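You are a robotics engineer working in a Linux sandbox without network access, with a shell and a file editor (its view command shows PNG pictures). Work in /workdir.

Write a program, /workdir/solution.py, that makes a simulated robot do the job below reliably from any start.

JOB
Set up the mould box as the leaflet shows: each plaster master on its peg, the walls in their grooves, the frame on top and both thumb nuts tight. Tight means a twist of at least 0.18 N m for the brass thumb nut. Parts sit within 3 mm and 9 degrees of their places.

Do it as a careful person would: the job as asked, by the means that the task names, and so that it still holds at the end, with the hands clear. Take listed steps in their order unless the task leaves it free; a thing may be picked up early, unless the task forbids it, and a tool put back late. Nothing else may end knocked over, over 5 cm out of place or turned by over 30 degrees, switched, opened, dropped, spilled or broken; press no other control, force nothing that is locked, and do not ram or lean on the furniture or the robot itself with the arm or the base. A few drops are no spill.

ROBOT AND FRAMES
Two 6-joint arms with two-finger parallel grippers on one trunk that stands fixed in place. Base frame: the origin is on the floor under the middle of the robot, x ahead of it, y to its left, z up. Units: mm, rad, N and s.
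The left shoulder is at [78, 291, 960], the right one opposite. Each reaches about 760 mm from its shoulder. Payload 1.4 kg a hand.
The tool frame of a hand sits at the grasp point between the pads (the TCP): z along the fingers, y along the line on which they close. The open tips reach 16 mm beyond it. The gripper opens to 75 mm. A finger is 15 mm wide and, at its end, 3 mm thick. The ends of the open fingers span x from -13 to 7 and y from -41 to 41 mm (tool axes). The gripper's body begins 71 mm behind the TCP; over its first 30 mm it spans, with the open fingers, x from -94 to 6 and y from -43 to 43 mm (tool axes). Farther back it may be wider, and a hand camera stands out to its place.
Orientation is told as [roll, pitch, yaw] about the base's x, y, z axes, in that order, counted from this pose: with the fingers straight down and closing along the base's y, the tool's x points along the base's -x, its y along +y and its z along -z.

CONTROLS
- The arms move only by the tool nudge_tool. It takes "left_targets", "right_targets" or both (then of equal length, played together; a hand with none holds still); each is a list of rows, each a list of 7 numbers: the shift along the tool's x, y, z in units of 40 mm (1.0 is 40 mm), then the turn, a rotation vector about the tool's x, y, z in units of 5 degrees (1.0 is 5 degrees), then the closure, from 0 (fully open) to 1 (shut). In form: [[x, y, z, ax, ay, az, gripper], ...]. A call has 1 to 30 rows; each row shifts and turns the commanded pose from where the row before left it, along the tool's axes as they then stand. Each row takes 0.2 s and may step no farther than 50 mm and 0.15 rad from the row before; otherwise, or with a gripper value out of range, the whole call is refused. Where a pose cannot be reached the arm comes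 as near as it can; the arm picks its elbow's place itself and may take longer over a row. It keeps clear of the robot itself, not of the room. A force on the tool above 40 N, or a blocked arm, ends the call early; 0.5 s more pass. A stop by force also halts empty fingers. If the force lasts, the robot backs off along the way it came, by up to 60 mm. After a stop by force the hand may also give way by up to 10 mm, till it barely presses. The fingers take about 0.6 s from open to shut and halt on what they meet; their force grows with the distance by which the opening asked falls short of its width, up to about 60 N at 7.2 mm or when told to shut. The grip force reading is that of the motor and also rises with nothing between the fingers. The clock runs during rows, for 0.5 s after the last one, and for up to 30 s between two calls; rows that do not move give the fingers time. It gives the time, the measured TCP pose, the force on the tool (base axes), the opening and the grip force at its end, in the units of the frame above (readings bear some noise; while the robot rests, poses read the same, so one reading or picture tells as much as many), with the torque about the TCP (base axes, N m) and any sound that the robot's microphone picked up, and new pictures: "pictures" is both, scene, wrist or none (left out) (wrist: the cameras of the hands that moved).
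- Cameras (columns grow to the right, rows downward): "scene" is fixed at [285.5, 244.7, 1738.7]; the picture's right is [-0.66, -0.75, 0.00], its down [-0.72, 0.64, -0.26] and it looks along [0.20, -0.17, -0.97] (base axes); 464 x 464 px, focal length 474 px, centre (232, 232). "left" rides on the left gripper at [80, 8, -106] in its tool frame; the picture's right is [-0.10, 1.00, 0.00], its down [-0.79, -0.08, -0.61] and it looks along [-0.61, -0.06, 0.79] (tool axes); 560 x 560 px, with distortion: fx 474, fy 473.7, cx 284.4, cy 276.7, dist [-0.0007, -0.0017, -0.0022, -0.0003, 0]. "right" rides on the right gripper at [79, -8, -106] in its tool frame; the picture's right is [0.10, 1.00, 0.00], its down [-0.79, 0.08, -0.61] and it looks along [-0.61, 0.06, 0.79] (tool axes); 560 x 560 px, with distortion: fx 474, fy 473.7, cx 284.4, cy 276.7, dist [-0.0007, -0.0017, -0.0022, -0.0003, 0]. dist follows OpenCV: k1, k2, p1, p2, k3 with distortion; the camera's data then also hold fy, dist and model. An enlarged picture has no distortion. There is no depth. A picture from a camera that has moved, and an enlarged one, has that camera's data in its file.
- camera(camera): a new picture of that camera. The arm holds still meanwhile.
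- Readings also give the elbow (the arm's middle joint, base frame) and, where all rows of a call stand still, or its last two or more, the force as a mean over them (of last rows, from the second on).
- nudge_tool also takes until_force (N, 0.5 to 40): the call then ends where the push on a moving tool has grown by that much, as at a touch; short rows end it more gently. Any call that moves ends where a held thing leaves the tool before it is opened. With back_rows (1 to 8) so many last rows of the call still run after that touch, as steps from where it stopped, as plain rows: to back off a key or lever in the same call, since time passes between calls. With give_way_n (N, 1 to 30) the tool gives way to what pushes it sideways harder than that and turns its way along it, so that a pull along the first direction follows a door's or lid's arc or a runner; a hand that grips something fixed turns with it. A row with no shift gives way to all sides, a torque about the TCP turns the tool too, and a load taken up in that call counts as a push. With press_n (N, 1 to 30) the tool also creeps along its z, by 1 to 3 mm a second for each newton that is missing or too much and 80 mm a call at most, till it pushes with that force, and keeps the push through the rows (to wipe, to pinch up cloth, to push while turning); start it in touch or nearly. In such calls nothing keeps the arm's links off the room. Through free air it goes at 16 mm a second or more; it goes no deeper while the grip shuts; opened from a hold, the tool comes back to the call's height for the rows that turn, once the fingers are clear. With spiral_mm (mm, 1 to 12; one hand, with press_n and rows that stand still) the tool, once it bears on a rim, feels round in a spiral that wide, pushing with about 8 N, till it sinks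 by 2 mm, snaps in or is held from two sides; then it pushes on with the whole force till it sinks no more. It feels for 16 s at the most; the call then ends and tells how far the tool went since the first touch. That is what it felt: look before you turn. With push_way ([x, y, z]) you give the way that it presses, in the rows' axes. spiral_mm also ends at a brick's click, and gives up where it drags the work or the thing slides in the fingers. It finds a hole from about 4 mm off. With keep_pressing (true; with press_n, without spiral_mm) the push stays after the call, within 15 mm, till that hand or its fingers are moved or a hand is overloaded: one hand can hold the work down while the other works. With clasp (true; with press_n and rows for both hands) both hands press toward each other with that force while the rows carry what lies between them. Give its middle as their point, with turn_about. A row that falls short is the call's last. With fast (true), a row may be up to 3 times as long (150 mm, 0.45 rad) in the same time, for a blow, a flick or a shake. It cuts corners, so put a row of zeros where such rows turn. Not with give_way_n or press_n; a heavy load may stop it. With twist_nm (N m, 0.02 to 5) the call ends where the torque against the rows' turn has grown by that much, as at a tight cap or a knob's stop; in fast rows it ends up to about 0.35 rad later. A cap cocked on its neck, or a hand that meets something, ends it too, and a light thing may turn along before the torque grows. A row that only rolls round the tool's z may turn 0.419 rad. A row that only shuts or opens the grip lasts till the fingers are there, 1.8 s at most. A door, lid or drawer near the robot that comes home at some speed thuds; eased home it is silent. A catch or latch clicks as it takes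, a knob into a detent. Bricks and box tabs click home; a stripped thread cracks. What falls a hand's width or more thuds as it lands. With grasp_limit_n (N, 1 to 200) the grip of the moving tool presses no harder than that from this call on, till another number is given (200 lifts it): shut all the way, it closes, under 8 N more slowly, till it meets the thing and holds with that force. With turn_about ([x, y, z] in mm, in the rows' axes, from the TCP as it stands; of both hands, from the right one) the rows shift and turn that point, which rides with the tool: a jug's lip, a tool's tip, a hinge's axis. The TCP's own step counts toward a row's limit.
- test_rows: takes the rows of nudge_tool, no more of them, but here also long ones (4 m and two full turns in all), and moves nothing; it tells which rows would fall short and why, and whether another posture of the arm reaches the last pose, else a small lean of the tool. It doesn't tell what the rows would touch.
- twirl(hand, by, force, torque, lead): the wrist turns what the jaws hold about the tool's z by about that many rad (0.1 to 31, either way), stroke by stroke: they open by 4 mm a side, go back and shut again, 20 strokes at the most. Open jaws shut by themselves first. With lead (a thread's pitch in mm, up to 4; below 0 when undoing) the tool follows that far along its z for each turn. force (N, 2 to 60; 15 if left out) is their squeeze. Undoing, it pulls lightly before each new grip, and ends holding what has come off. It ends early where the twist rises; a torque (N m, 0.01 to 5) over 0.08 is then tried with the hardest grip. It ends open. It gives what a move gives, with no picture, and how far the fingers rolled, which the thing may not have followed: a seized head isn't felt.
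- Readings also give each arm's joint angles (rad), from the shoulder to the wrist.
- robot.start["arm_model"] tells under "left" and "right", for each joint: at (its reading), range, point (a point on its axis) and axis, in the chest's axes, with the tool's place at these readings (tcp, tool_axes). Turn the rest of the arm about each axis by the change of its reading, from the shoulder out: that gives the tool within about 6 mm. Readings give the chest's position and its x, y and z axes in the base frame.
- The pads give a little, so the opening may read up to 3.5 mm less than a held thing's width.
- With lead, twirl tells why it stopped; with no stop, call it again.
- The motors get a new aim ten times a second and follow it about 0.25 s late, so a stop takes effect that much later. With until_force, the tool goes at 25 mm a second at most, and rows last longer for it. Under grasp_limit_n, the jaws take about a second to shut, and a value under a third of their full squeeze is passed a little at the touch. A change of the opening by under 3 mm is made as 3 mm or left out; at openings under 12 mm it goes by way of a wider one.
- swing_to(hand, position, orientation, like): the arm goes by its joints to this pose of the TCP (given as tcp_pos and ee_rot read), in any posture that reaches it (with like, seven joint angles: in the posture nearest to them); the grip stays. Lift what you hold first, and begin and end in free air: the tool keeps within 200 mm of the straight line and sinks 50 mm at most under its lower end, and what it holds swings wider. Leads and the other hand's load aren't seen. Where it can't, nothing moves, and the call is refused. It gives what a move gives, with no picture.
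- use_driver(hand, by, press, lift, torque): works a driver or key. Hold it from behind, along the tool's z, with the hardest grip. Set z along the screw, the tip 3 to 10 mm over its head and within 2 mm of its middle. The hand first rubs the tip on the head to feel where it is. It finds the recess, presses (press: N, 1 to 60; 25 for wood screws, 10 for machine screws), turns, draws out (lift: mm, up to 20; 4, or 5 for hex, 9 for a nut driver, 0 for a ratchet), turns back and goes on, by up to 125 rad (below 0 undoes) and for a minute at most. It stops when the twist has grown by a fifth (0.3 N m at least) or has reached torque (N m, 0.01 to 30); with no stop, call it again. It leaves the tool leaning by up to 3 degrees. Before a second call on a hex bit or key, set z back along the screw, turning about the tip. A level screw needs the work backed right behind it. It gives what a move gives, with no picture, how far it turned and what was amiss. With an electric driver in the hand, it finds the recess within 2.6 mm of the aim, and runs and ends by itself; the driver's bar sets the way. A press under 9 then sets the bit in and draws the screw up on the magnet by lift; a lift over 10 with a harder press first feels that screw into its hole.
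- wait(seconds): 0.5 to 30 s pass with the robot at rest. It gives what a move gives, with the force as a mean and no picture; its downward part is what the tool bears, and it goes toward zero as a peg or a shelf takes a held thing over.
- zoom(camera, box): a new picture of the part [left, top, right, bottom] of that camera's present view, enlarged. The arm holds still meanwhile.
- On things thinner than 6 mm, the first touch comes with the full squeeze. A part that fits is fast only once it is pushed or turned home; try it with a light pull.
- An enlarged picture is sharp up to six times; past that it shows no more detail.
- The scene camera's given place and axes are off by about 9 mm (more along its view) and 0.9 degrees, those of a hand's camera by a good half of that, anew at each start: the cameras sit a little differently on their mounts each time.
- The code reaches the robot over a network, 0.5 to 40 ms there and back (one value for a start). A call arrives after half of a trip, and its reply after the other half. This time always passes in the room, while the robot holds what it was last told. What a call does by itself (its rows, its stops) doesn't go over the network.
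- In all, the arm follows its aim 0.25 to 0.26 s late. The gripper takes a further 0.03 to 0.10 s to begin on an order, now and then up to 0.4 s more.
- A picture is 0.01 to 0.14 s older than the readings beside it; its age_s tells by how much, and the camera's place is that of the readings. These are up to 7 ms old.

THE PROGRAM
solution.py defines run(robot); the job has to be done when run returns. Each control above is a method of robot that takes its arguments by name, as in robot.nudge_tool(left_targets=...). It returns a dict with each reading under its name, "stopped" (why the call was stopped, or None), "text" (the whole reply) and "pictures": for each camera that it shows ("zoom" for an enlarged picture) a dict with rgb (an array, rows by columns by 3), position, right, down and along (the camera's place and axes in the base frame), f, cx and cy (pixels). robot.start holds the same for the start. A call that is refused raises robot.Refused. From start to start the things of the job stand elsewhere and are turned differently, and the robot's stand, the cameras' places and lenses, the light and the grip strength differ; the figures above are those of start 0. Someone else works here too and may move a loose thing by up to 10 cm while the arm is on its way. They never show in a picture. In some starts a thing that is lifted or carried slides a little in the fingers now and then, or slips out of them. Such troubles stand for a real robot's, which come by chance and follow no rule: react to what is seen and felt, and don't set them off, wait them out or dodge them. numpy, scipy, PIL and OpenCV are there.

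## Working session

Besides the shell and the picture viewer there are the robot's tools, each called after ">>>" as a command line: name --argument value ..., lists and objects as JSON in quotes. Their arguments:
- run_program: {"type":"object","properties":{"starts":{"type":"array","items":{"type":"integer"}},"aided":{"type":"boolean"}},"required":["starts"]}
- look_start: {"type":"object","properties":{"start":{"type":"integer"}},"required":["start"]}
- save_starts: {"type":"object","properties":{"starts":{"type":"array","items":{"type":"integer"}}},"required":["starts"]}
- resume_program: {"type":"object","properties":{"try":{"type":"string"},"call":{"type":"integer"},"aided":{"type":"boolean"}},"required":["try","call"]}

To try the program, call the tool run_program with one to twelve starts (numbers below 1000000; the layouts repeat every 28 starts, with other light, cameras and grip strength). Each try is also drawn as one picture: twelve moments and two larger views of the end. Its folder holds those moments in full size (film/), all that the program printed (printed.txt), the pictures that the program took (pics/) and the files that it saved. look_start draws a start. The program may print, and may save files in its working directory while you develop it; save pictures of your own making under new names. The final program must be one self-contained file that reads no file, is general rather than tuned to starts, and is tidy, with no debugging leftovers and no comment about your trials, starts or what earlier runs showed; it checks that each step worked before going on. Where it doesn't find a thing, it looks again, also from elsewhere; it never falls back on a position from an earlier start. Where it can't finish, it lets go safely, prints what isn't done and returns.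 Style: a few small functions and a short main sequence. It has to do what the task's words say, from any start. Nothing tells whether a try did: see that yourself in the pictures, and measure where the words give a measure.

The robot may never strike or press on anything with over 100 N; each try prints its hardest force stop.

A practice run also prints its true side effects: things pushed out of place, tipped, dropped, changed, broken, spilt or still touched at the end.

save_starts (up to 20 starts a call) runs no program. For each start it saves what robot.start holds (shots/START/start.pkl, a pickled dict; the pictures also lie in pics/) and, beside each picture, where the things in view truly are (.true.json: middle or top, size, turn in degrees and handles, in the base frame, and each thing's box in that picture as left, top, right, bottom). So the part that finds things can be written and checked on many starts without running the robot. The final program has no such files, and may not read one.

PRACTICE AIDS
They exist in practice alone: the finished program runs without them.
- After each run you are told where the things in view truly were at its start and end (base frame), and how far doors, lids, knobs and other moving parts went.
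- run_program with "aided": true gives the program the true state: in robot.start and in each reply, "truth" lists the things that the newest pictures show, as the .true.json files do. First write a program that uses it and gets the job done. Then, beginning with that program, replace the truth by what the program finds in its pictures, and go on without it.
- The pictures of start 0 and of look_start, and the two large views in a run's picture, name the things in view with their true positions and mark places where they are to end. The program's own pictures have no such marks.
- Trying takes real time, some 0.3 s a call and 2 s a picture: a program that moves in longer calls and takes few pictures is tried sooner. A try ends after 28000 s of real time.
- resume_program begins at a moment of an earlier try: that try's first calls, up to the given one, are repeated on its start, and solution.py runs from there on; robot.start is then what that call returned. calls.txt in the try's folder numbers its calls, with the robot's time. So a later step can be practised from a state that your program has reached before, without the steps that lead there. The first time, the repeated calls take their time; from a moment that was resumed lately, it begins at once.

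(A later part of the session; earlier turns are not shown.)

```bash
cd /workdir && cat src/d_hand.py src/e_find.py
```

```text
# ---------------------------------------------------------------- arms

UPPER_ARM, FOREARM, ELBOW_BEND, WRIST = 264.0, 252.26, 0.24, 74.0
TOOL_OFFSET = np.array([44.0, 0.0, 166.3])
LOWEST = np.array([-2.5, -1.45, 0.30, -1.50, 0.3, -2.02])
HIGHEST = np.array([2.9, 2.0, 2.95, 1.50, 2.85, 2.02])
STICTION = np.array([0.008, 0.027, 0.011, 0.013, 0.013, 0.013])
SAG = np.array([0.0, 0.004, 0.0, 0.0, 0.0, 0.0])
LOOSENESS = np.r_[0.003, 0.004, 0.004, 0.008, 0.006, 0.006]
JAW, NEAREST_WRIST = 75.0, 243.0


def forward(q, side):
    """The tool's pose for joint angles q, and its Jacobian; side is 1 for the left arm, -1 for the right."""
    heading, pitch = -side * q[0], q[1] + q[2] + q[3]
    out = np.array([np.cos(heading), np.sin(heading), 0])
    links = [(UPPER_ARM, q[1]), (FOREARM, q[1] + q[2] - ELBOW_BEND), (WRIST, pitch)]
    points = np.cumsum([[60, 300 * side, 960], 20 * out]
                       + [length * (out * np.sin(a) + UP * np.cos(a)) for length, a in links], axis=0)
    last = rot(UP * heading) @ rot([0, pitch - np.pi, 0])
    R = last @ rot([side * (q[4] - np.pi / 2), 0, 0]) @ rot(UP * side * q[5]) @ DOWN
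    p = points[4] + R @ TOOL_OFFSET
    axes = np.array([-side * UP, last[:, 1], last[:, 1], last[:, 1], side * last[:, 0], -side * R[:, 2]])
    return pose(p, R), np.c_[np.cross(axes, p - points[[0, 1, 2, 3, 4, 4]]), axes].T


def inverse(T, side):
    """Joint angles for a tool pose, and how far (mm) the arm is from being stretched out."""
    w = T[:3, 3] - T[:3, :3] @ TOOL_OFFSET - [60, 300 * side, 960]
    heading = np.arctan2(w[1], w[0])
    R = rot(-UP * heading) @ T[:3, :3]
    pitch, swing = np.arctan2(R[0, 2], R[2, 2]) % (2 * np.pi), np.arcsin(np.clip(R[1, 2], -1, 1))
    rest = rot([-swing, 0, 0]) @ rot([0, np.pi - pitch, 0]) @ R @ DOWN
    r, z = np.hypot(w[0], w[1]) - 20 - WRIST * np.sin(pitch), w[2] - WRIST * np.cos(pitch)
    span = np.hypot(r, z)
    elbow = np.arccos(np.clip((span ** 2 - UPPER_ARM ** 2 - FOREARM ** 2) / (2 * UPPER_ARM * FOREARM), -1, 1))
    shoulder = np.arctan2(r, z) - np.arctan2(FOREARM * np.sin(elbow), UPPER_ARM + FOREARM * np.cos(elbow))
    q = [-side * heading, shoulder, elbow + ELBOW_BEND, pitch - shoulder - elbow - ELBOW_BEND,
         np.pi / 2 + side * swing, side * np.arctan2(rest[1, 0], rest[0, 0])]
    return np.array(q), UPPER_ARM + FOREARM - span


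class Arm:
    """One arm: where its tool truly is, and moves that allow for the friction of its joints."""

    def __init__(self, robot, name):
        self.robot, self.name, self.side = robot, name, 1 if name == "left" else -1
        self.closure, self.lead, self.kick = 0.0, 0.8 * STICTION, STICTION.copy()
        self.read(robot.start)
        self.mount = inv(self.told) @ View(robot.start["pictures"][name]).T
        self.error = np.zeros(15)
        self.doubt = np.diag(np.r_[0.012, 0.012, 0.012, 0.04, 0.03, 0.05, 20, 20, 3, [4] * 3, [0.008] * 3] ** 2)
        self.seen_at = self.q
        self.aim = self.told

    def read(self, reply):
        def get(key):
            return np.array(reply[f"{self.name}_{key}"], float)

        self.told = pose(get("tcp_pos"), Rotation.from_euler("xyz", get("ee_rot")).as_matrix() @ DOWN)
        self.width, self.push = float(get("width")), np.r_[get("force"), get("torque")]
        q = np.delete(get("joint angles"), 2)
        T, J = forward(q, self.side)
        trust = np.array([10, 10, 10, 2e3, 2e3, 2e3])
        J = J * trust[:, None]
        self.q = q + np.linalg.solve(J.T @ J + np.eye(6) * 1600 ** 2, J.T @ (gap(T, self.told) * trust))

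    # The error holds six joint offsets, a shift of the arm's foot and a pose error of the tool.

    def true_pose(self, q, error=None):
        e = self.error if error is None else error
        return nudged(pose(e[6:9]) @ forward(q + e[:6], self.side)[0], e[9:])

    def joints(self, T):
        e = self.error
        q, spare = inverse(pose(-e[6:9]) @ T @ inv(nudged(np.eye(4), e[9:])), self.side)
        return q - e[:6], spare

    @property
    def tool(self):
        return self.true_pose(self.q)

    T = tool

    def slack(self, T):
        """How easily the arm takes a pose: below zero it is out of reach."""
        q, spare = self.joints(T)
        return min(spare - 4, 200 * (q - LOWEST).min(), 200 * (HIGHEST - q).min(), 2 * self.off_trunk(T))

    def off_trunk(self, T):
        return at(T, -TOOL_OFFSET)[0] - self.error[6] - NEAREST_WRIST

    def correct(self, J, miss, noise):
        """A Kalman step on the error."""
        gain = self.doubt @ J.T @ np.linalg.inv(J @ self.doubt @ J.T + noise)
        self.error = self.error + gain @ miss
        self.doubt = self.doubt - gain @ J @ self.doubt

    def calibrate(self, views):
        """Finds where the camera truly sits from the open fingers in these views."""
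        mount, score = true_mount(views, self.mount)
        note(self.name, "mount", (inv(self.mount) @ mount)[:3, 3], score)  #dbg
        self.error[9:] = gap(np.eye(4), nudged(np.eye(4), self.error[9:]) @ self.mount @ inv(mount))
        self.mount = mount
        self.correct(np.eye(15)[9:], -self.error[9:], np.diag(np.r_[[1.0] * 3, [0.006] * 3] ** 2))
        for view in views:
            view.hide_hand(mount, JAW)

    def learn(self, camera, information):
        """Corrects the error by a true pose of the camera."""
        moved = np.minimum(abs(self.q - self.seen_at) / 0.03 + 0.3, 1) + abs(self.q - self.seen_at)
        self.doubt[:6, :6] += np.diag((LOOSENESS * moved) ** 2)
        self.seen_at = self.q
        for_now = self.tool @ self.mount
        J = np.array([gap(for_now, self.true_pose(self.q, self.error + 1e-4 * e) @ self.mount) * 1e4
                      for e in np.eye(15)]).T
        self.correct(J, gap(for_now, camera), 0.2 * np.linalg.inv(information + 1e-6 * np.eye(6)))

    def look(self):
        """A picture from the hand's camera, placed by the mat's grid."""
        return self.place_view(View(self.robot.camera(camera=self.name)["pictures"][self.name]))

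    def place_view(self, view):
        view.T = self.tool @ self.mount
        found = mat_pose(view)
        before = view.T  #dbg
        if found:
            self.learn(*found)
        view.T = self.tool @ self.mount
        view.hide_hand(self.mount, self.width)
        keep_view(self, view, before, found)  #dbg
        return view

    def zoom(self, view, box):
        """An enlarged part of a view that was just taken."""
        close = View(self.robot.zoom(camera=self.name, box=[int(b) for b in box])["pictures"]["zoom"])
        close.T = view.T
        keep_view(self, close, view.T, None)  #dbg
        return close

    def swing(self, q):
        """Goes to joint angles q by an absolute command, so that the aim is known afterwards."""
        self.aim = forward(q, self.side)[0]
        angles = Rotation.from_matrix(self.aim[:3, :3] @ DOWN).as_euler("xyz")
        self.read(self.robot.swing_to(hand=self.name, position=self.aim[:3, 3].tolist(), orientation=angles.tolist()))

    def rows(self, aims):
        rows = []
        for q in aims:
            T = forward(q - SAG, self.side)[0]
            whole = gap(self.aim, T)
            parts = int(max(norm(whole[:3]) / 49, norm(whole[3:]) / 0.148)) + 1
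            for _ in range(parts):
                R = self.aim[:3, :3]
                step = np.r_[R.T @ whole[:3], R.T @ whole[3:]] / parts
                rows.append([*(step[:3] / 40).tolist(), *(np.degrees(step[3:]) / 5).tolist(), self.closure])
                self.aim = nudged(self.aim, step)
        return rows

    def play(self, aims, **options):
        """Commands these joint angles one after the other."""
        rows = self.rows(aims)
        for k in range(0, len(rows), 30):
            reply = self.robot.nudge_tool(**{f"{self.name}_targets": rows[k:k + 30]}, **options)
            self.read(reply)
            if reply["stopped"] or "out of reach" in reply["text"]:
                note("STOP")  #dbg
                self.swing(self.q - SAG)
                return False
        return True

    def follow(self, path, free=True):
        """Follows joint angles with each joint led by its friction, which a move in free air helps to tell."""
        path = np.array([self.q, *path])
        way = np.clip(np.diff(path, axis=0) / 0.003, -1, 1)
        led, last = path[1:] + way * self.lead, path[-1] - path[-2]
        done = self.play([*led[:-1], *(led[-1] - s * last for s in (0.4, 0.1, 0)), path[-1]])
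        if done and free:
            over = (self.q - path[-1]) * way[-1] * (abs(last) > 0.006)
            self.lead = np.clip(self.lead - 0.3 * over, 0.3 * STICTION, 1.8 * STICTION)
            _MOVES.append((self.name, path[-1], last, self.q - path[-1], self.lead))  #dbg
        return done

    def towards(self, T):
        """The joint angles that come nearest to a pose."""
        return np.clip(self.joints(pose((max(-self.off_trunk(T), 0), 0, 0)) @ T)[0], LOWEST, HIGHEST)

    def line(self, T, start=None, step=25.0):
        """Joint angles along the straight way to a pose."""
        start = self.tool if start is None else start
        whole = gap(start, T)
        count = int(max(norm(whole[:3]) / step, norm(whole[3:]) / 0.1)) + 1
        return [self.towards(pose(start[:3, 3] + s * whole[:3], rot(s * whole[3:]) @ start[:3, :3]))
                for s in np.arange(1, count + 1) / count]

    def arc(self, T, start, fine=1):
        """Joint angles along a sweep to a pose, with the height changing evenly."""
        first, last = self.towards(start), self.towards(T)
        count = int(fine * max(norm(gap(start, T)[:3]) / 38, abs(last - first).max() / 0.125)) + 1
        path = []
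        for s in np.r_[np.arange(1, count) / count, 1 - 0.25 / count, 1]:
            between = self.true_pose(first + s * (last - first))
            between[2, 3] = start[2, 3] + s * (T[2, 3] - start[2, 3])
            path.append(self.towards(between))
        return path

    def go(self, T, step=20.0, free=True):
        done = self.follow(self.line(T, step=step), free)
        note(" go", gap(self.tool, T)[:3], ((self.q - self.joints(T)[0]) * 1e3).astype(int))  #dbg
        return done

    def settle(self, T, point=(0, 0, 0), within=(0.4, 1.5, 0.015), tries=5):
        """Pulses the joints till a point of the tool is where pose T has it: sideways, in height, in turn."""
        limits = np.array([within[0], within[0], within[1], within[2], within[2], within[2]])
        for _ in range(tries):
            here = self.tool @ pose(point)
            miss = gap(here, T @ pose(point)) / limits
            if max(norm(miss[:2]), abs(miss[2:]).max()) < 1:
                return True
            J = np.array([gap(here, self.true_pose(self.q + 1e-4 * e) @ pose(point)) * 1e4 for e in np.eye(6)]).T
            J /= limits[:, None]
            free = np.ones(6, bool)
            for least in ([0, 0.005, 0, 0, 0, 0], [0.002, 0.005, 0.006, 0, 0, 0], [0.002, 0.005, 0.006, 0.001, 0.001, 0.002], 0):
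                change = np.zeros(6)
                change[free] = np.linalg.solve(J[:, free].T @ J[:, free] + 1e3 * np.eye(free.sum()), J[:, free].T @ miss)
                free &= abs(change) >= least
            goal = self.q + change
            led = goal + np.sign(change) * self.kick
            self.play([led, led, goal])
            self.kick = np.clip(self.kick - 0.3 * np.sign(change) * (self.q - goal), 0.5 * STICTION, 1.8 * STICTION)
            note(" pulse", (miss * limits)[:3], (change * 1e3).astype(int), ((self.q - goal) * 1e3).astype(int))  #dbg
        return False

    def grip(self, width, **options):
        self.closure = float(np.clip(1 - width / JAW, 0, 1))
        reply = self.robot.nudge_tool(**{f"{self.name}_targets": [[0] * 6 + [self.closure]]}, **options)
        self.read(reply)
        if width < 70: note(" grip", width, "->", self.width, reply[f"{self.name}_grasp_force"])  #dbg


# ---------------------------------------------------------------- finding things

CELL = 2.0
MAP_X, MAP_Y = np.arange(120, 900, CELL), np.arange(-460, 640, CELL)
MAP = np.stack(np.meshgrid(MAP_X, MAP_Y, indexing="ij"), -1)
ON_TABLE = (20, 20, 0, 0, 0, 0.3)


def slopes(views, shape, z):
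    """A map of which way the shape's colour falls off at height z, as complex numbers."""
    points = np.dstack([MAP, np.full(MAP.shape[:2], z)])
    total, weights = 0, 0.02
    for view in views:
        tone = (view.smooth @ shape.colours[-1 if shape.colours is BLUE else 0]).astype("f4")
        pixels = view.project(points)
        level, tone = (cv2.GaussianBlur(view.sample(i, pixels), (0, 0), 0.7) for i in (view.smooth.mean(2), tone))
        gx, gy = np.gradient(tone)
        weight = view.sample(view.clear, pixels) * np.minimum(400 / norm(points - view.T[:3, 3]), 1.2) ** 4
        total = total - weight * (gx + 1j * gy) / (np.hypot(gx, gy) + 0.06 * level + 2)
        weights = weights + weight
    return total / weights


def matches(field, places, outs, turns):
    """For each cell, how well an outline fits the slopes at its best turn, and that turn."""
    spectrum = fft.fft2(field.astype("c8"))
    best, turned = np.full(field.shape, -1.0), np.zeros(field.shape)
    for turn in turns:
        spots = places * np.exp(1j * turn) / CELL
        kernel = np.zeros(field.shape, "c8")
        np.add.at(kernel, (np.round(spots.real).astype(int), np.round(spots.imag).astype(int)), outs * np.exp(1j * turn))
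        score = fft.ifft2(spectrum * fft.fft2(kernel).conj()).real / len(places)
        turned[score > best] = turn
        best = np.maximum(best, score)
    return best, turned


def peaks(score, count, apart):
    score, found = score.copy(), []
    for _ in range(count):
        found.append(np.unravel_index(score.argmax(), score.shape))
        score[norm(MAP - MAP[found[-1]]) < apart] = -1
    return found


def covered(things, margin):
    """The cells near the things' footprints."""
    mask = np.zeros(MAP.shape[:2], bool)
    for shape, T in things:
        mask |= (abs((MAP - T[:2, 3]) @ T[:2, :2]) < shape.size[:2] + margin).all(2)
    return mask


def find_mat(views):
    """The lowest and the highest x and y at which the mat's lines cross."""
    lines = np.concatenate([view.lines for view in views])
    cells = MAP[::3, ::3].reshape(-1, 2)
    crossed = np.min([cKDTree(lines[lines[:, 2] == k, :2]).query_ball_point(cells, 16, return_length=True)
                      for k in (0, 1)], axis=0)
    label = cv2.connectedComponents((crossed >= 3).reshape(MAP[::3, ::3].shape[:2]).astype("u1"))[1].ravel()
    mat = cells[label == np.bincount(label)[1:].argmax() + 1]
    return np.percentile(mat, [0.5, 99.5], axis=0)


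def find_flat(shape, views, foot, allowed, count=1):
    """Poses of things with a flat top whose foot is at a given height."""
    field = slopes(views, shape, foot + shape.edges[0, 0, 2])
    turns = np.arange(0, np.pi, 2.5 / shape.size[0])
    score, turned = matches(field, shape.edges[:, 0] @ [1, 1j, 0], shape.edges[:, 2] @ [1, 1j, 0], turns)
    fits = [fit(shape, flat(*MAP[p], turned[p], foot), views, ON_TABLE) for p in peaks(score * allowed, count + 2, 25)]
    return sorted(fits, key=lambda f: -f[1])[:count]


def find_leaflet(views):
    """The pose of the leaflet's lower edge; its x points into the leaflet."""
    places = 1j * np.arange(-210, 210, 3.0)
    score, turned = matches(slopes(views, PLATE, TABLE + 3), places, -np.ones(len(places)), np.arange(-0.5, 0.5, 0.012))
    p = peaks(score * (MAP[..., 0] > 500) * (MAP[..., 0] < 890), 1, 0)[0]
    return flat(*MAP[p], turned[p])


def best_turn(shape, T, views, turns, reach=4.0, solids=()):
    fits = [fit(shape, T @ flat(0, 0, turn, 0), views, ON_TABLE, reach, solids) for turn in turns]
    return max(fits, key=lambda f: f[1])


def nearest_views(views, T, count=3):
    seeing = [v for v in views if v.shows(at(T, CORNERS * [12, 12, 8] + [0, 0, 10])).all()]
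    return sorted(seeing, key=lambda v: norm(v.T[:3, 3] - T[:3, 3]))[:count]


def tints(views, T):
    """Which shares of a small thing's face look yellow and blue."""
    points = at(T, np.r_[np.c_[ring(9, 12), np.full(12, 15)], np.c_[ring(13, 12), np.full(12, 8)]])
    red, _, blue = np.concatenate([v.sample(v.smooth, v.project(points)) for v in views] + [np.zeros((1, 3))]).T
    return np.mean(blue < 0.6 * red - 4), np.mean(red < 0.6 * blue - 4)


def find_small(shapes, views, allowed, solids=()):
    """Poses and scores for small things of the given shapes that stand on the table."""
    circle = np.concatenate([ring(r, 40) @ [1, 1j] for r in (9, 11, 13, 15)])
    oval = np.concatenate([np.array(prism(oblong(12 + r, r), 0))[:, (0, 2)] @ [1, 1j, 0] for r in (6, 8, 10)])
    grey, yellow = (slopes(views, shape, TABLE + 11) for shape in (FLOOR, NUT))
    scores = [matches(field, circle, circle / abs(circle), [0])[0] for field in (grey, yellow)]
    scores.append(matches(grey, *oval.T, np.arange(0, np.pi, 0.2))[0])
    score = cv2.GaussianBlur(np.max(scores, axis=0), (0, 0), 1.5) * allowed
    table = []
    for T in (flat(*MAP[p]) for p in peaks(score, len(shapes) + 3, 26)):
        near = nearest_views(views, T)
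        yellow, blue = tints(near, T)
        fits = {s: best_turn(s, T, near, np.arange(0, s.period - 0.01, np.pi / 6), 6, solids) for s in set(shapes)}
        table.append([(fits[s][0], fits[s][1] * (1 - blue) * (1 if (yellow > 0.15) == (s is NUT) else 0.7)) for s in shapes])
    rows, columns = linear_sum_assignment([[-f[1] for f in row] for row in table])
    return [table[rows[k]][columns[k]] for k in np.argsort(columns)]


def front_ahead(T, views):
    """The plate's pose, turned so that its white lettering is at -y."""
    strip = np.stack(np.meshgrid(np.arange(-22, 22), np.arange(-57, -47), [PLATE_TOP]), -1).reshape(-1, 3)
    turns, busy = [T, T @ flat(0, 0, np.pi, 0)], []
    for points in (at(U, strip) for U in turns):
        greys = [v.sample(v.rgb, v.project(points)).mean(-1) for v in views if v.shows(points).all()]
        busy.append(np.median([g.std() / g.mean() for g in greys] or [0.06]))
    return turns[int(np.argmax(busy))]
```

```bash
cd /workdir && cat src/f_bench.py src/g_plan.py src/h_skills.py src/dbg.py
```

```text
# ---------------------------------------------------------------- the bench

PALM = [CORNERS * [50, 45, 15] + [-44, 0, -86], CORNERS * [55, 60, 70] + [-40, 0, -171],
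        np.array([(x, y, z) for x, z in ((0, -100), (60, -90), (97, -92), (112, -111), (85, -140), (0, -140)) for y in (-32, 32)])]
TRUNK = skin(block(10, 200, 760, 1100, 110), 15)
LEAFLET = np.array([(193 * s, y, 265 * s) for s in np.linspace(0, 1, 30) for y in np.linspace(-214, 214, 37)]
                   + [(193 * s, y, z) for s in np.linspace(0, 1, 14) for z in np.arange(0, 265 * s, 15) for y in (-214, 214)])
ROOM = 640.0
SURVEY = [(260, 110, 990, -1.5, 0), (340, 220, 1020, -1.2, 0.2), (340, 330, 990, -1.2, 0.2), (420, 165, 1020, 0, 0.2),
          (520, 165, 990, 0, 0.4), (520, 385, 990, 0, 0.4), (420, 385, 990, 0.8, 0.2), (260, 275, 990, 1.5, 0),
          (280, 385, 990, 0.4, 0)]


class Thing:
    """A thing that rides on its base: another thing, a hand, or None for the table."""

    def __init__(self, name, shape, T, base=None):
        self.name, self.shape = name, shape
        self.put(T, base)

    def put(self, T, base=None):
        self.base, self.local = base, inv(base.T) @ T if base else T

    @property
    def T(self):
        return self.base.T @ self.local if self.base else self.local


@functools.lru_cache(maxsize=None)
def hand_planes(width):
    return [(hull_planes(s), s.min(0), s.max(0)) for s in PALM + finger_solids(width)]


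def clearance(points, T, width, load=None, enough=25.0):
    """The room between the hand at pose T, with a load given as shape and place in the hand, and all around it."""
    palm = at(T, np.concatenate(PALM))
    room = min(enough, palm[:, 2].min() - TABLE, ROOM - abs(palm[:, 1]).max())
    local = at(inv(T), points)
    for planes, low, high in hand_planes(round(width)):
        near = local[((local > low - room) & (local < high + room)).all(1)]
        room = (near @ planes[:, :3].T + planes[:, 3]).max(1).min(initial=room)
    if load:
        local = at(inv(load[1]), local)
        for middle, half in load[0].boxes:
            room = (abs(local - middle) - half).max(1).min(initial=room)
    return room


class Bench:
    """The arms and what is known of the things on the table."""

    def __init__(self, robot):
        self.arms = self.left, self.right = Arm(robot, "left"), Arm(robot, "right")
        self.things, self.fixed, self.mat = [], TRUNK, None
        for arm in self.arms:
            arm.error[6:8] = self.left.error[6:8]
            arm.place_view(View(robot.start["pictures"][arm.name]))
            arm.swing(arm.q)

    def other(self, arm):
        return self.right if arm is self.left else self.left

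    def all_of(self, *shapes):
        return [t for t in self.things if t.shape in shapes]

    def load(self, arm):
        return next((t for t in self.things if t.base is arm), None)

    def points(self, *without):
        """Points on all that a hand must keep clear of."""
        return np.concatenate([self.fixed] + [at(t.T, t.shape.skin) for t in self.things if t not in without])

    def solids(self, *without):
        return [box_planes(t.T, box) for t in self.things if t not in without for box in t.shape.boxes]

    def park(self, arm):
        home = downward((240, 380 * arm.side, 960), 0)
        if norm(gap(arm.tool, home)[:3]) > 30:
            self.carry(arm, home)

    def carry(self, arm, T):
        """Takes the hand to pose T over everything, no higher than it must."""
        load = self.load(arm)
        points, start = self.points(load), arm.tool
        load = load and (load.shape, load.local)
        for height in np.arange(min(start[2, 3], T[2, 3]), 1000, 12):
            ends = [raised(U, max(height - U[2, 3], 0)) for U in (start, T)]
            poses = [arm.true_pose(q) for q in arm.arc(ends[1], ends[0], fine=3)]
            rooms = [clearance(points, U, arm.width, load) for U in [ends[0], *poses]]
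            if min(rooms) >= (min(14, rooms[0] - 2, rooms[-1] - 2) if min(rooms[0], rooms[-1]) > 8 else 14):
                break
        path = (arm.line(ends[0]) if height > start[2, 3] else []) + arm.arc(ends[1], ends[0])
        arm.follow(path + (arm.line(T, ends[1]) if height > T[2, 3] else []))
        note(arm.name, "carry", T[:3, 3].round(), "h", height, "room", min(rooms), "miss", gap(arm.tool, T)[:3])  #dbg

    def look_round(self, arm):
        """Pictures of this arm's half of the table."""
        self.park(self.other(arm))
        arm.grip(JAW)
        views = []
        for x, y, z, yaw, lean in SURVEY:
            self.carry(arm, downward((x, y * arm.side, z), yaw * arm.side, lean))
            views.append(arm.look())
        arm.calibrate(views)
        return views

    def free_cells(self, *without):
        """Where on the map a thing may stand that hasn't been found."""
        cells = ((MAP > self.mat[0] - 8) & (MAP < self.mat[1] + [100, 8])).all(2)
        cells &= (abs((MAP - self.leaflet[:2, 3]) @ self.leaflet[:2, :2] - [200, 0]) > [205, 225]).any(2)
        return cells & ~covered([(t.shape, t.T) for t in self.things if t not in without], 6)

    def survey(self):
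        """Finds everything."""
        views = self.look_round(self.left) + self.look_round(self.right)
        self.things, self.mat, self.leaflet = [], find_mat(views), find_leaflet(views)
        self.fixed = np.r_[TRUNK, at(self.leaflet, LEAFLET)]
        self.plate = self.add("plate", PLATE, front_ahead(find_flat(PLATE, views, TABLE, self.free_cells())[0][0], views))
        frame = find_flat(FRAME, views, TABLE + REST_TOP, self.free_cells())[0][0]
        self.add("rest", REST, raised(frame, -REST_TOP))
        self.frame = self.add("frame", FRAME, frame)
        walls = [self.add(name, shape, T) for name, shape in (("long wall", LONG_WALL), ("short wall", SHORT_WALL))
                 for T, _ in find_flat(shape, views, TABLE + SLOT_FLOOR, self.free_cells(), 2)]
        places = np.array([wall.T[:2, 3] for wall in walls])
        x, y = places[:2].sum(0) - places[2:].sum(0)
        self.holder = self.add("holder", HOLDER, flat(*places.mean(0), np.arctan2(-x, y)))
        for wall in walls:
            wall.put(wall.T @ flat(0, 0, np.pi * (wall.T[:3, 1] @ (x, y, 0) < 0), 0), self.holder)
        found = find_small([shape for _, shape in SMALL], views, self.free_cells(), self.solids())
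        for (name, shape), (T, score) in zip(SMALL, found):
            self.add(name, shape, T)
            note(name, T[:2, 3], np.degrees(yaw_of(T)), score)  #dbg

    def add(self, name, shape, T):
        self.things.append(Thing(name, shape, T))
        return self.things[-1]
# ---------------------------------------------------------------- grips and plans

Grip = collections.namedtuple("Grip", "T width cost")
TIPS = np.array([(6, 0, 16), (-5, 0, 16), (-11, 0, 10), (-19, 0, 0)])
PAD = np.array([-1, 0, 10])
WIDE, NARROW = 18, 8


def grip(point, yaw, width, lean=0.0, tilt=0.0, cost=0.0):
    """A tool pose on a thing: the pads' middle is over the point and their lowest corner is at its height."""
    R = rot(UP * yaw) @ rot([tilt, 0, 0]) @ rot([0, -lean, 0]) @ DOWN
    p = np.r_[point[:2] - (R @ PAD)[:2], point[2] - (TIPS @ R[2]).min()]
    return Grip(pose(p, R), width, cost + 2 * abs(lean) + 6 * abs(tilt))


def small_grips(sides, low, high, leans):
    return [grip((0, 0, z), yaw, width, lean, cost=cost + (z > low)) for yaw, width, cost in sides
            for lean in leans for z in ({low, high} if lean > 0.6 else {low})]


def all_grips(leans):
    """For each shape, its grips apart from those that its symmetry gives."""
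    quarter = np.pi / 2
    return {WALL_BLOCK: small_grips([(0, 13, 0), (quarter, 38, 0.5)], 4, 8, leans),
            DOUBLE_STEP: small_grips([(k * quarter, 25, 0.3 * (1 - k % 2)) for k in range(4)], 3, 4, leans),
            COLUMN: small_grips([(0, 21, 0)], 6, 12, leans),
            FLOOR: small_grips([(0, 25, 0)], 3, 4, leans),
            NUT: small_grips([(0, 26, 0)], 5, 7, leans),
            LONG_WALL: [grip((20 * s, 0, 27), quarter * (1 + s), 6) for s in (1, -1)],
            SHORT_WALL: [grip((8, 0, 29), np.pi, 6)],
            FRAME: [grip((0, 39.5, -2), 0, 13), grip((0, 39.5, -2), np.pi, 13)]}


UPRIGHT_GRIPS = all_grips([0])
LEANING_GRIPS = all_grips([0, -0.25, 0.25, 0.45, 0.62, 0.72, 0.8, 0.87, 0.94])


def turns(shape):
    """The turns that leave a shape as it is."""
    return [flat(0, 0, turn, 0) for turn in np.arange(0, 2 * np.pi - 0.01, shape.period)]


def effort(arm, T, width, points):
    """What it costs to come down to a pose: more near the end of the reach and near other things."""
    slack = arm.slack(T)
    slack = min(slack, arm.slack(raised(T, 50)) + 6) if slack > 0 else slack
    if slack <= 0:
        return np.inf
    room = min(clearance(points, raised(T, dz), width, enough=12) for dz in (0, 25, 60))
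    return 3 * np.exp(-slack / 10) + 8 * np.exp(-room / 3) if room > 1.5 else np.inf


def easiest(arm, shape, T, held, width, points):
    """The cost and the pose of the like-looking turn of pose T that is easiest for a grip."""
    return min(((effort(arm, T @ turn @ held, width, points), T @ turn) for turn in turns(shape)), key=lambda o: o[0])


def ways(bench, thing, T, grips, extra):
    """The cost, arm, grip and pose for each way to hold a thing at pose T with the jaws open by extra."""
    points = bench.points(thing)
    for arm, g in itertools.product(bench.arms, grips[thing.shape]):
        cost, U = easiest(arm, thing.shape, T, g.T, g.width + extra, points)
        yield cost + g.cost, arm, g, U


def direct_plan(bench, thing, start, goal):
    """The cheapest way to take a thing from start to goal in one grip: cost, arm, grip, start pose."""
    picks, places = (ways(bench, thing, T, UPRIGHT_GRIPS, extra) for T, extra in ((start, WIDE), (goal, NARROW)))
    return min(((pick[0] + place[0], *pick[1:]) for pick, place in zip(picks, places)), key=lambda o: o[0])
# ---------------------------------------------------------------- seeing from near by

IN_HAND = (1.0, 0.5, 2.0, 0.008, 0.04, 0.015)


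def levelled(T, z):
    return flat(*T[:2, 3], yaw_of(T), z)


def sight(bench, view, thing, reach=4.0, spread=(5, 5, 0, 0, 0, 0.1)):
    """Corrects a standing thing's pose by a view and tells how well it shows."""
    T, score = fit(thing.shape, thing.T, [view], spread, reach, bench.solids(thing))
    note(" sight", thing.name, gap(thing.T, T)[:3], np.degrees(gap(thing.T, T)[5]), "s", score, versus(Thing(thing.name, thing.shape, T)))  #dbg
    show(view, [(thing.shape, T)], bench.solids(thing))  #dbg
    if score > 0.3:
        thing.put(T, thing.base)
    return score


def sight_load(bench, view, arm, reach=3.0):
    """Corrects the pose of the thing in the hand."""
    thing = bench.load(arm)
    T, score = fit(thing.shape, thing.T, [view], IN_HAND, reach, bench.solids(thing), about=arm.tool @ pose(PAD))
    note(" load", gap(thing.local, inv(arm.tool) @ T)[:3], np.degrees(gap(thing.local, inv(arm.tool) @ T)[3:]), "s", score, "w", arm.width, versus(Thing(thing.name, thing.shape, T)))  #dbg
    show(view, [(thing.shape, T)], bench.solids(thing))  #dbg
    if score > 0.3:
        thing.put(T, arm)
    return score


# ---------------------------------------------------------------- picking and placing

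def pick(bench, arm, thing, g, force=20):
    """Takes a thing and lifts it a little."""
    bench.park(bench.other(arm))
    arm.grip(JAW)
    bench.carry(arm, raised(thing.T @ g.T, 55))
    sight(bench, arm.look(), thing, 6)
    arm.closure = 1 - (g.width + WIDE) / JAW
    arm.go(raised(thing.T @ g.T, 10))
    arm.settle(raised(thing.T @ g.T, 10), PAD, (2.0, 4.0, 0.03))
    sight(bench, arm.look(), thing, 3)
    arm.go(raised(thing.T @ g.T, 1))
    arm.settle(thing.T @ g.T, PAD, (1.2, 1.2, 0.025))
    arm.grip(0, grasp_limit_n=force)
    sight(bench, arm.look(), thing, 3)
    thing.put(thing.T, arm)
    note("  held at", thing.local[:3, 3], "planned", inv(g.T)[:3, 3])  #dbg
    arm.go(raised(arm.tool, 20))
    sight_load(bench, arm.look(), arm)


def let_go(bench, arm, base=None):
    thing = bench.load(arm)
    thing.put(thing.T, base)
    arm.grip(arm.width + NARROW + 1)
    arm.go(raised(arm.tool, 40))


def hover(bench, arm, seat, height, within=None):
    """Brings the load to a height over its seat on the plate, by what the camera shows of both."""
    thing = bench.load(arm)
    goal = raised(bench.plate.T @ seat, height) @ inv(thing.local)
    arm.go(goal)
    if within:
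        arm.settle(goal, thing.local[:3, 3], within)
    view = arm.look()
    sight(bench, view, bench.plate, 3)
    sight_load(bench, view, arm, 2)
    miss = gap(thing.T, raised(bench.plate.T @ seat, height))
    note("  hover miss", miss[:3], np.degrees(miss[3:]))  #dbg
    return miss


def over_seat(bench, thing, seat):
    return (inv(bench.plate.T @ seat) @ thing.T)[:3, 3]


def set_on_peg(bench, arm, seat):
    thing = bench.load(arm)
    seat = inv(bench.plate.T) @ easiest(arm, thing.shape, bench.plate.T @ seat, inv(thing.local), arm.width + NARROW, bench.points(thing))[1]
    bench.carry(arm, raised(bench.plate.T @ seat @ inv(thing.local), 40))
    hover(bench, arm, seat, 40)
    hover(bench, arm, seat, 13)
    goal = bench.plate.T @ seat @ inv(thing.local)
    arm.settle(raised(goal, 8.5), thing.local[:3, 3], (0.7, 1.5, 0.02))
    arm.go(raised(goal, -3), step=4)
    note("  after descent", over_seat(bench, thing, seat))  #dbg
    view = arm.look()
    sight(bench, view, bench.plate, 3)
    sight_load(bench, view, arm, 2)
    note("  seen", over_seat(bench, thing, seat))  #dbg
    let_go(bench, arm, bench.plate)
    sight(bench, arm.look(), thing, 3, (2, 2, 2, 0.02, 0.02, 0.1))
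    note("  left at", over_seat(bench, thing, seat))  #dbg
import pickle, time
np.set_printoptions(precision=1, suppress=True, linewidth=220)
_LOG = open("log.txt", "w")
_V = []
_MOVES = []
_ROBOT = []
def note(*a):
    f = lambda x: round(float(x), 2) if isinstance(x, (float, np.floating)) else "(" + ",".join("%g" % (round(float(v), 1) + 0) for v in x) + ")" if isinstance(x, np.ndarray) and x.ndim == 1 else x
    print("%d" % _ROBOT[0].calls if _ROBOT else "", *map(f, a), file=_LOG, flush=True)
def keep_view(arm, view, before, found):
    n = len(_V); _V.append(1); view.n = n
    cv2.imwrite(f"v{n:03d}.png", view.rgb[:, :, ::-1])
    pickle.dump(dict(K=view.K, dist=view.dist, T=view.T, name=arm.name, q=arm.q, width=arm.width, tool=arm.tool, mount=arm.mount, told=arm.told,
                     found=found is not None, truth=_ROBOT[0].truth if _ROBOT else None), open(f"v{n:03d}.pkl", "wb"))
    g = gap(before, view.T)
    if view.f < 500: note(" VIEW", n, "" if found else "NOGRID", gap(before @ inv(arm.mount), arm.tool)[:3])
class Spy:
    def __init__(s, robot):
        s.robot, s.calls, s.t, s.start, s.Refused = robot, 0, robot.start["t"], robot.start, robot.Refused
        s.truth = robot.start.get("truth"); _ROBOT[:] = [s]
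    def __getattr__(s, name):
        def call(**k):
            r = getattr(s.robot, name)(**k); s.calls += 1; s.t = r.get("t", s.t)
            if r.get("truth") and r.get("pictures"): s.truth = r["truth"]
            odd = [l for l in r["text"].split("\n") if not l.startswith(("left_", "right_", "t:", "chest", "truth", "stops so far")) and "joints allow" not in l]
            if name not in ("camera", "zoom") and (odd or r.get("stopped")): note("TEXT", name, odd)
            return r
        return call
def truly(name, k=0):
    t = [t for t in _ROBOT[0].truth or [] if name in t["name"]]
    return t[k] if len(t) > k else None

import os, sys
def save(b, name):
    shapes = {id(v): k for k, v in globals().items() if isinstance(v, Shape)}
    ref = lambda o: None if o is None else o.name if isinstance(o, Arm) else b.things.index(o)
    st = dict(arms=[{k: v for k, v in a.__dict__.items() if k != "robot"} for a in b.arms],
              things=[(t.name, shapes[id(t.shape)], t.local, ref(t.base), {k: v for k, v in t.__dict__.items() if k not in ("name", "shape", "local", "base")}) for t in b.things],
              rest={k: v for k, v in b.__dict__.items() if isinstance(v, np.ndarray)}, named={k: b.things.index(v) for k, v in b.__dict__.items() if isinstance(v, Thing)}, calls=_ROBOT[0].calls)
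    pickle.dump(st, open(f"ck_{_ROBOT[0].calls}.pkl", "wb")); note("CHECKPOINT", name); pickle.dump(_MOVES, open("moves.pkl", "wb"))
def restore(robot, path):
    st = pickle.load(open(path, "rb")); b = Bench.__new__(Bench); b.arms = []
    for d in st["arms"]:
        a = Arm.__new__(Arm); a.lead, a.kick = 0.8 * STICTION, STICTION.copy(); a.__dict__.update(d); a.robot = robot; b.arms.append(a)
    b.arms = b.left, b.right = tuple(b.arms); b.__dict__.update(st["rest"])
    b.things = [Thing(n, globals()[s], T) for n, s, T, _, _ in st["things"]]
    for t, (*_, r, extra) in zip(b.things, st["things"]):
        t.base = None if r is None else getattr(b, r) if isinstance(r, str) else b.things[r]; t.__dict__.update(extra)
    for k, i in st["named"].items(): setattr(b, k, b.things[i])
    if robot: robot.calls = st["calls"]
    return b
def show(view, items, solids=()):
    pickle.dump([([k for k, v in globals().items() if v is sh][0], T, visible_edges(sh, T, view, solids)) for sh, T in items], open(f"o{view.n:03d}_{len(os.listdir('.'))}.pkl", "wb"))
def versus(thing):
    key = {"plate": "plate", "long wall": "long mould", "short wall": "short mould", "column": "column", "frame": "clamping"}.get(thing.name, thing.name)
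    c = [t for t in _ROBOT[0].truth or [] if key in t["name"] and "centre" in t]
    if not c: return "-"
    mid = at(thing.T, [0, 0, thing.shape.size[2] / 2]) - [-12.3, 15.3, 0]
    t = min(c, key=lambda t: norm(mid - t["centre"]))
    return "T[%.1f,%.1f,%.1f y%.0f t%s]" % (*(mid - t["centre"]), np.degrees(wrap(yaw_of(thing.T) - np.radians(t.get("yaw", 0)), thing.shape.period)), t.get("tilt"))
def here(): return os.getcwd().split("start")[-1].split("_")[0]
```

```bash
cd /workdir && cat dev/build.sh dev/lib.py dev/truth.py dev/o.py; for f in e9 e11 e12; do echo "--- $f"; cat dev/$f.py; done; ls runs; cat shots/24/pics/000_scene.true.json | head -c 4000
```

```text
#!/bin/bash
# build.sh [experiment file] : dev build with logging;  build.sh final : the clean program
cd /workdir
if [ "$1" = final ]; then cat src/[a-z]_*.py | grep -v '#dbg$' > solution.py
else cat src/[a-z]_*.py src/dbg.py $1 > solution.py; fi
python3 -m py_compile solution.py && rm -rf __pycache__
import sys,glob,pickle,cv2,numpy as np,os,time
exec(''.join(open(f).read() for f in sorted(glob.glob('/workdir/src/[a-z]_*.py'))))
np.set_printoptions(precision=2, suppress=True, linewidth=200)
def note(*a): pass
def load(R,n):
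    d=pickle.load(open(f'{R}/v{n:03d}.pkl','rb'));K=d['K'];T=d['T']
    v=View(dict(rgb=cv2.imread(f'{R}/v{n:03d}.png')[:,:,::-1].copy(),f=K[0,0],fy=K[1,1],cx=K[0,2]+.5,cy=K[1,2]+.5,dist=d['dist'],position=T[:3,3],right=T[:3,0],down=T[:3,1],along=T[:3,2]))
    v.d=d;v.n=n;v.width=d['width'];return v
def tri(obs):
    A=np.zeros((3,3));b=np.zeros(3);L=[]
    for v,p in obs:
        d=v.T[:3,:3]@v.rays([p])[0];d/=norm(d);M=np.eye(3)-np.outer(d,d);A+=M;b+=M@v.T[:3,3];L.append((M,v.T[:3,3]))
    X=np.linalg.solve(A,b);return X,np.array([norm(M@(X-c)) for M,c in L])
def rect(v,T,x0,x1,y0,y1,s):
    X,Y=np.meshgrid(np.arange(x0,x1,1/s),np.arange(y1,y0,-1/s))
    P=at(T,np.stack([X,Y,0*X],-1));u=v.project(P)
    return cv2.remap(v.rgb,u.astype('f4'),None,cv2.INTER_CUBIC)[:,:,::-1].copy()
sys.path.insert(0,'/workdir/dev')
from pl import *

def overlay(v,items,solids=(),box=None,k=1):
    im=v.rgb[:,:,::-1].copy();o=np.zeros(2)
    if box is not None:
        o=np.array(box[:2]).astype(int).clip(0,560-box[2]);im=im[o[1]:o[1]+box[2],o[0]:o[0]+box[2]]
    im=cv2.resize(im,None,fx=k,fy=k,interpolation=cv2.INTER_CUBIC)
    for sh,T in items:
        for q in (v.project(at(T,sh.edges[visible_edges(sh,T,v,solids),0]))-o+.5)*k-.5: cv2.circle(im,tuple((q*16).round().astype(int).tolist()),10,(0,0,255),-1,cv2.LINE_AA,4)
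    return im
def dbg_funcs():
    src=open('/workdir/src/dbg.py').read();a=src.index('def restore');b=src.index('def show')
    exec(src[a:b],globals())
dbg_funcs();_MOVES=[]
import json,glob
def truth(s):
    out={}
    for f in sorted(glob.glob(f'/workdir/shots/{s}/pics/*.true.json')):
        for t in json.load(open(f))['things']:
            if 'size' in t: out[(t['name'],tuple(t.get('centre',[0])))]=t
    return list(out.values())
# o.py run cols size n[:k[:which]] ... : views with the fitted edges; k = enlargement round fit number which
exec(open('/workdir/dev/lib.py').read())
R=glob.glob('/workdir/runs/'+sys.argv[1])[0];S=int(sys.argv[3]);ims=[]
for a in sys.argv[4:]:
    n,k,w=(a.split(':')+['1','-1'][len(a.split(':'))-1:])[:3];n,k,w=int(n),float(k),int(w);v=load(R,n)
    it=[x for f in sorted(glob.glob(f'{R}/o{n:03d}_*.pkl'),key=lambda f:int(f.split('_')[-1][:-4])) for x in pickle.load(open(f,'rb'))]
    P=[v.project(at(T,globals()[s].edges[m[:len(globals()[s].edges)] if len(m)==len(globals()[s].edges) else slice(None),0])) for s,T,m in it]
    b=int(560/k);c=np.median(P[w],0) if P and len(P[w]) else np.array([280,200]);o=(c-b/2).astype(int).clip(0,560-b)
    im=cv2.resize(v.rgb[o[1]:o[1]+b,o[0]:o[0]+b,::-1],(S,S),interpolation=cv2.INTER_CUBIC if S>b else cv2.INTER_AREA)
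    for j,p in enumerate(P):
        for q in (p-o+.5)*S/b-.5: cv2.circle(im,tuple((q*16).round().astype(int).tolist()),12,[(0,0,255),(0,255,0),(255,0,255),(0,255,255)][j%4],-1,cv2.LINE_AA,4)
    cv2.putText(im,str(n),(4,16),0,.55,(0,255,255),1);ims.append(im)
tile(ims,int(sys.argv[2]))
--- e9
SEATS={WALL_BLOCK:flat(-26,17,0,14),DOUBLE_STEP:flat(28,15,0,14),COLUMN:flat(24,-19,0,14),FLOOR:flat(-28,-16,0,14)}
def run(robot):
    robot=Spy(robot);b=restore(robot,'/workdir/runs/014_start%s/ck_43.pkl'%os.getcwd().split('start')[-1].split('_')[0])
    for sh,seat in SEATS.items():
        t,=b.all_of(sh);cost,arm,g,T=direct_plan(b,t,t.T,b.plate.T@seat);note('PLAN',t.name,cost,arm.name)
        if cost>20: continue
        t.put(T);pick(b,arm,t,g);set_on_peg(b,arm,seat);save(b,t.name)
--- e11
WS={LONG_WALL:[flat(0,39,0,8),flat(0,-39,np.pi,8)],SHORT_WALL:[flat(59,0,np.pi/2,8),flat(-59,0,np.pi/2,8)]}
def run(robot):
    robot=Spy(robot);b=restore(robot,'/workdir/runs/014_start%s/ck_43.pkl'%here())
    for sh,seats in WS.items():
      for seat in seats:
        cost,arm,g,T,t=min(((*direct_plan(b,t,t.T,b.plate.T@seat),t) for t in b.all_of(sh) if t.base is b.holder),key=lambda o:o[0]);note('PLAN',t.name,cost,arm.name)
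        if cost>20: continue
        t.put(T,b.holder);pick(b,arm,t,g,35)
        seat=inv(b.plate.T)@easiest(arm,sh,b.plate.T@seat,inv(t.local),14,b.points(t))[1]
        rim=6 if sh is LONG_WALL else 44
        b.carry(arm,raised(b.plate.T@seat@inv(t.local),rim+25));hover(b,arm,seat,rim+25);hover(b,arm,seat,rim+6);save(b,'over')
        for k in range(4):
            goal=b.plate.T@seat@inv(t.local)
            arm.settle(raised(goal,rim+2),t.local[:3,3],(0.35,1.0,0.006),8)
            v=arm.look();sight(b,v,b.plate,2);sight_load(b,v,arm,2);e=gap(np.eye(4),inv(b.plate.T@seat)@t.T);note('BEFORE',e[:3],np.degrees(e[3:]))
            goal=b.plate.T@seat@inv(t.local);arm.go(raised(goal,rim-9),4,False)
            v=arm.look();sight(b,v,b.plate,2);sight_load(b,v,arm,2);e=gap(np.eye(4),inv(b.plate.T@seat)@t.T);note('AFTER',e[:3],np.degrees(e[3:]))
            if e[2]<rim-3: break
            arm.go(raised(goal,rim+3))
        else: return
        if rim>6: arm.go(raised(goal,-3),6,False);note('DOWN',over_seat(b,t,seat))
        let_go(b,arm,b.plate);save(b,'in')
--- e12
def run(robot):
    robot=Spy(robot);b=restore(robot,'/workdir/runs/014_start%s/ck_43.pkl'%here());sh=LONG_WALL;seat=flat(0,39,0,8)
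    cost,arm,g,T,t=min(((*direct_plan(b,t,t.T,b.plate.T@seat),t) for t in b.all_of(sh) if t.base is b.holder),key=lambda o:o[0]);note('PLAN',t.name,cost,arm.name)
    t.put(T,b.holder);pick(b,arm,t,g,35)
    arm.go(raised(arm.tool,45));sight_load(b,arm.look(),arm)
    G=raised(b.plate.T@seat@inv(t.local),62);P=arm.arc(G,arm.tool)
    for k in range(0,len(P),5):
        arm.follow(P[k:k+5]);sight_load(b,arm.look(),arm)
    robot.wait(seconds=10);sight_load(b,arm.look(),arm)
002_start1
004_start0
004_start2
004_start7
005_start0
006_start0
007_start0
008_start0
008_start4
009_start0
010_start0
011_start0
011_start1
011_start10
011_start11
011_start2
011_start3
011_start4
011_start5
011_start6
011_start7
011_start8
011_start9
012_start13
012_start14
012_start15
012_start16
012_start17
012_start18
012_start19
012_start2
012_start20
012_start22
012_start4
012_start6
013_start0
013_start6
014_start10
014_start21
014_start24
014_start26
015_start26
016_start0
017_start24
018_start24
{"time_s": 0.0, "things": [{"name": "grooved mould plate", "centre": [420.0, 143.0, 776.0], "size": [196.0, 124.0, 72.0], "yaw": 23.0, "tilt": 0, "foot_top_z": [740.0, 812.0], "box": [175, 197, 271, 305]}, {"name": "wall block master", "centre": [213.0, 362.0, 749.0], "size": [38.0, 13.0, 19.0], "yaw": 170.0, "tilt": 0, "foot_top_z": [740.0, 759.0], "box": [48, 254, 71, 273]}, {"name": "double step master", "centre": [218.0, 268.0, 751.0], "size": [25.0, 25.0, 22.0], "yaw": -128.0, "tilt": 0, "foot_top_z": [740.0, 762.0], "box": [91, 284, 107, 302]}, {"name": "fluted column master", "centre": [567.0, -83.0, 752.0], "size": [21.0, 21.0, 24.0], "yaw": 79.0, "tilt": 0, "foot_top_z": [740.0, 764.0], "box": [364, 260, 379, 275]}, {"name": "floor square master", "centre": [228.0, 144.0, 746.0], "size": [25.0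, 25.0, 12.0], "yaw": -8.0, "tilt": 0, "foot_top_z": [740.0, 752.0], "box": [143, 323, 163, 343]}, {"name": "long mould wall", "centre": [498.0, 424.0, 767.0], "size": [136.0, 6.0, 44.0], "yaw": -83.0, "tilt": 0, "foot_top_z": [745.0, 789.0], "box": [136, 138, 170, 159]}, {"name": "short mould wall", "centre": [414.0, 414.0, 767.0], "size": [76.0, 6.0, 44.0], "yaw": -83.0, "tilt": 0, "foot_top_z": [745.0, 789.0], "box": [95, 152, 121, 174]}, {"name": "long mould wall", "centre": [456.0, 419.0, 767.0], "size": [136.0, 6.0, 44.0], "yaw": -83.0, "tilt": 0, "foot_top_z": [745.0, 789.0], "box": [122, 147, 157, 175]}, {"name": "short mould wall", "centre": [373.0, 409.0, 767.0], "size": [76.0, 6.0, 44.0], "yaw": -83.0, "tilt": 0, "foot_top_z": [745.0, 789.0], "box": [81, 169, 119, 199]}, {"name": "clamping frame", "centre": [458.0, -103.0, 757.0], "size": [184.0, 92.0, 6.0], "yaw": -86.0, "tilt": 0, "foot_top_z": [754.0, 760.0], "box": [311, 277, 397, 365]}, {"name": "brass thumb nut", "centre": [265.0, 77.0, 747.0], "size": [27.0, 27.0, 15.0], "yaw": 103.0, "tilt": 0, "foot_top_z": [740.0, 755.0], "box": [188, 332, 204, 349]}, {"name": "brass thumb nut", "centre": [313.0, -14.0, 747.0], "size": [27.0, 27.0, 15.0], "yaw": -35.0, "tilt": 0, "foot_top_z": [740.0, 755.0]}, {"name": "ribbed parts rest", "centre": [458.0, -103.0, 747.0], "size": [132.0, 100.0, 14.0], "yaw": -86.0, "tilt": 0, "foot_top_z": [740.0, 754.0], "box": [317, 277, 393, 367]}, {"name": "slotted parts holder", "centre": [435.0, 417.0, 749.0], "size": [100.0, 170.0, 19.0], "yaw": -83.0, "tilt": 0, "foot_top_z": [740.0, 759.0], "box": [74, 139, 168, 212]}, {"name": "leaflet", "centre": [673.0, 164.0, 873.0], "size": [420.0, 193.0, 265.0], "yaw": -89.0, "tilt": 0, "foot_top_z": [740.0, 1005.0], "box": [185, 0, 450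, 252]}]}
```

View /workdir/start0/pics/000_scene.png

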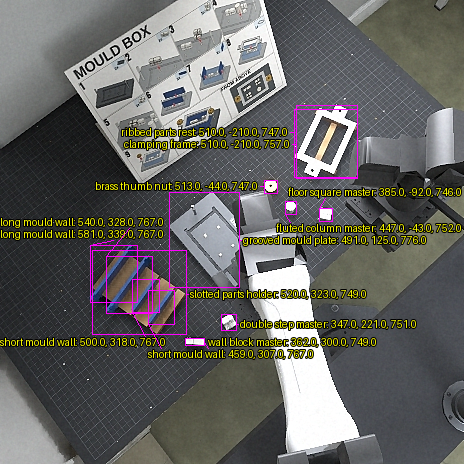

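```bash
cd /workdir && dev/build.sh dev/e11.py
```

```text
(no output)
```

>>> resume_program --try "014_start26" --call 43 --aided true

```text
start 26: the program ran to its end; ended at 117 s after 27 calls; force stops 0; side effects: none; picture: runs/019_start26/film.png
truly, at the start (base frame, mm): grooved mould plate middle [392.0, 133.0, 776.0], turned -157.0 degrees; wall block master middle [361.0, 365.0, 749.0], turned -132.0 degrees; double step master middle [340.0, 3.0, 751.0], turned 18.0 degrees; fluted column master middle [248.0, 39.0, 752.0], turned 74.0 degrees; floor square master middle [413.0, -88.0, 746.0], turned 4.0 degrees; long mould wall middle [564.0, 322.0, 767.0], turned -82.0 degrees; short mould wall middle [480.0, 310.0, 767.0], turned -82.0 degrees; long mould wall middle [522.0, 316.0, 767.0], turned -82.0 degrees; short mould wall middle [439.0, 304.0, 767.0], turned -82.0 degrees; clamping frame middle [523.0, -140.0, 757.0], turned -76.0 degrees; brass thumb nut middle [335.0, -116.0, 747.0], turned -64.0 degrees; brass thumb nut middle [340.0, -189.0, 747.0], turned 108.0 degrees; ribbed parts rest middle [523.0, -140.0, 747.0], turned -76.0 degrees; slotted parts holder middle [501.0, 313.0, 749.0], turned -82.0 degrees
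truly, at the end (base frame, mm): grooved mould plate middle [392.0, 133.0, 776.0], turned -157.0 degrees; wall block master middle [361.0, 365.0, 749.0], turned -132.0 degrees; double step master middle [340.0, 3.0, 751.0], turned 18.0 degrees; floor square master middle [413.0, -88.0, 746.0], turned 4.0 degrees; long mould wall middle [564.0, 322.0, 767.0], turned -82.0 degrees; short mould wall middle [480.0, 310.0, 767.0], turned -82.0 degrees; long mould wall middle [406.0, 97.0, 770.0], turned -157.0 degrees; short mould wall middle [439.0, 304.0, 767.0], turned -82.0 degrees; clamping frame middle [523.0, -140.0, 757.0], turned -76.0 degrees; brass thumb nut middle [335.0, -116.0, 747.0], turned -64.0 degrees; brass thumb nut middle [340.0, -189.0, 747.0], turned 108.0 degrees; slotted parts holder middle [501.0, 313.0, 749.0], turned -82.0 degrees; ribbed parts rest middle [523.0, -140.0, 747.0], turned -76.0 degrees; leaflet middle [754.0, 161.0, 873.0], turned -95.0 degrees
```

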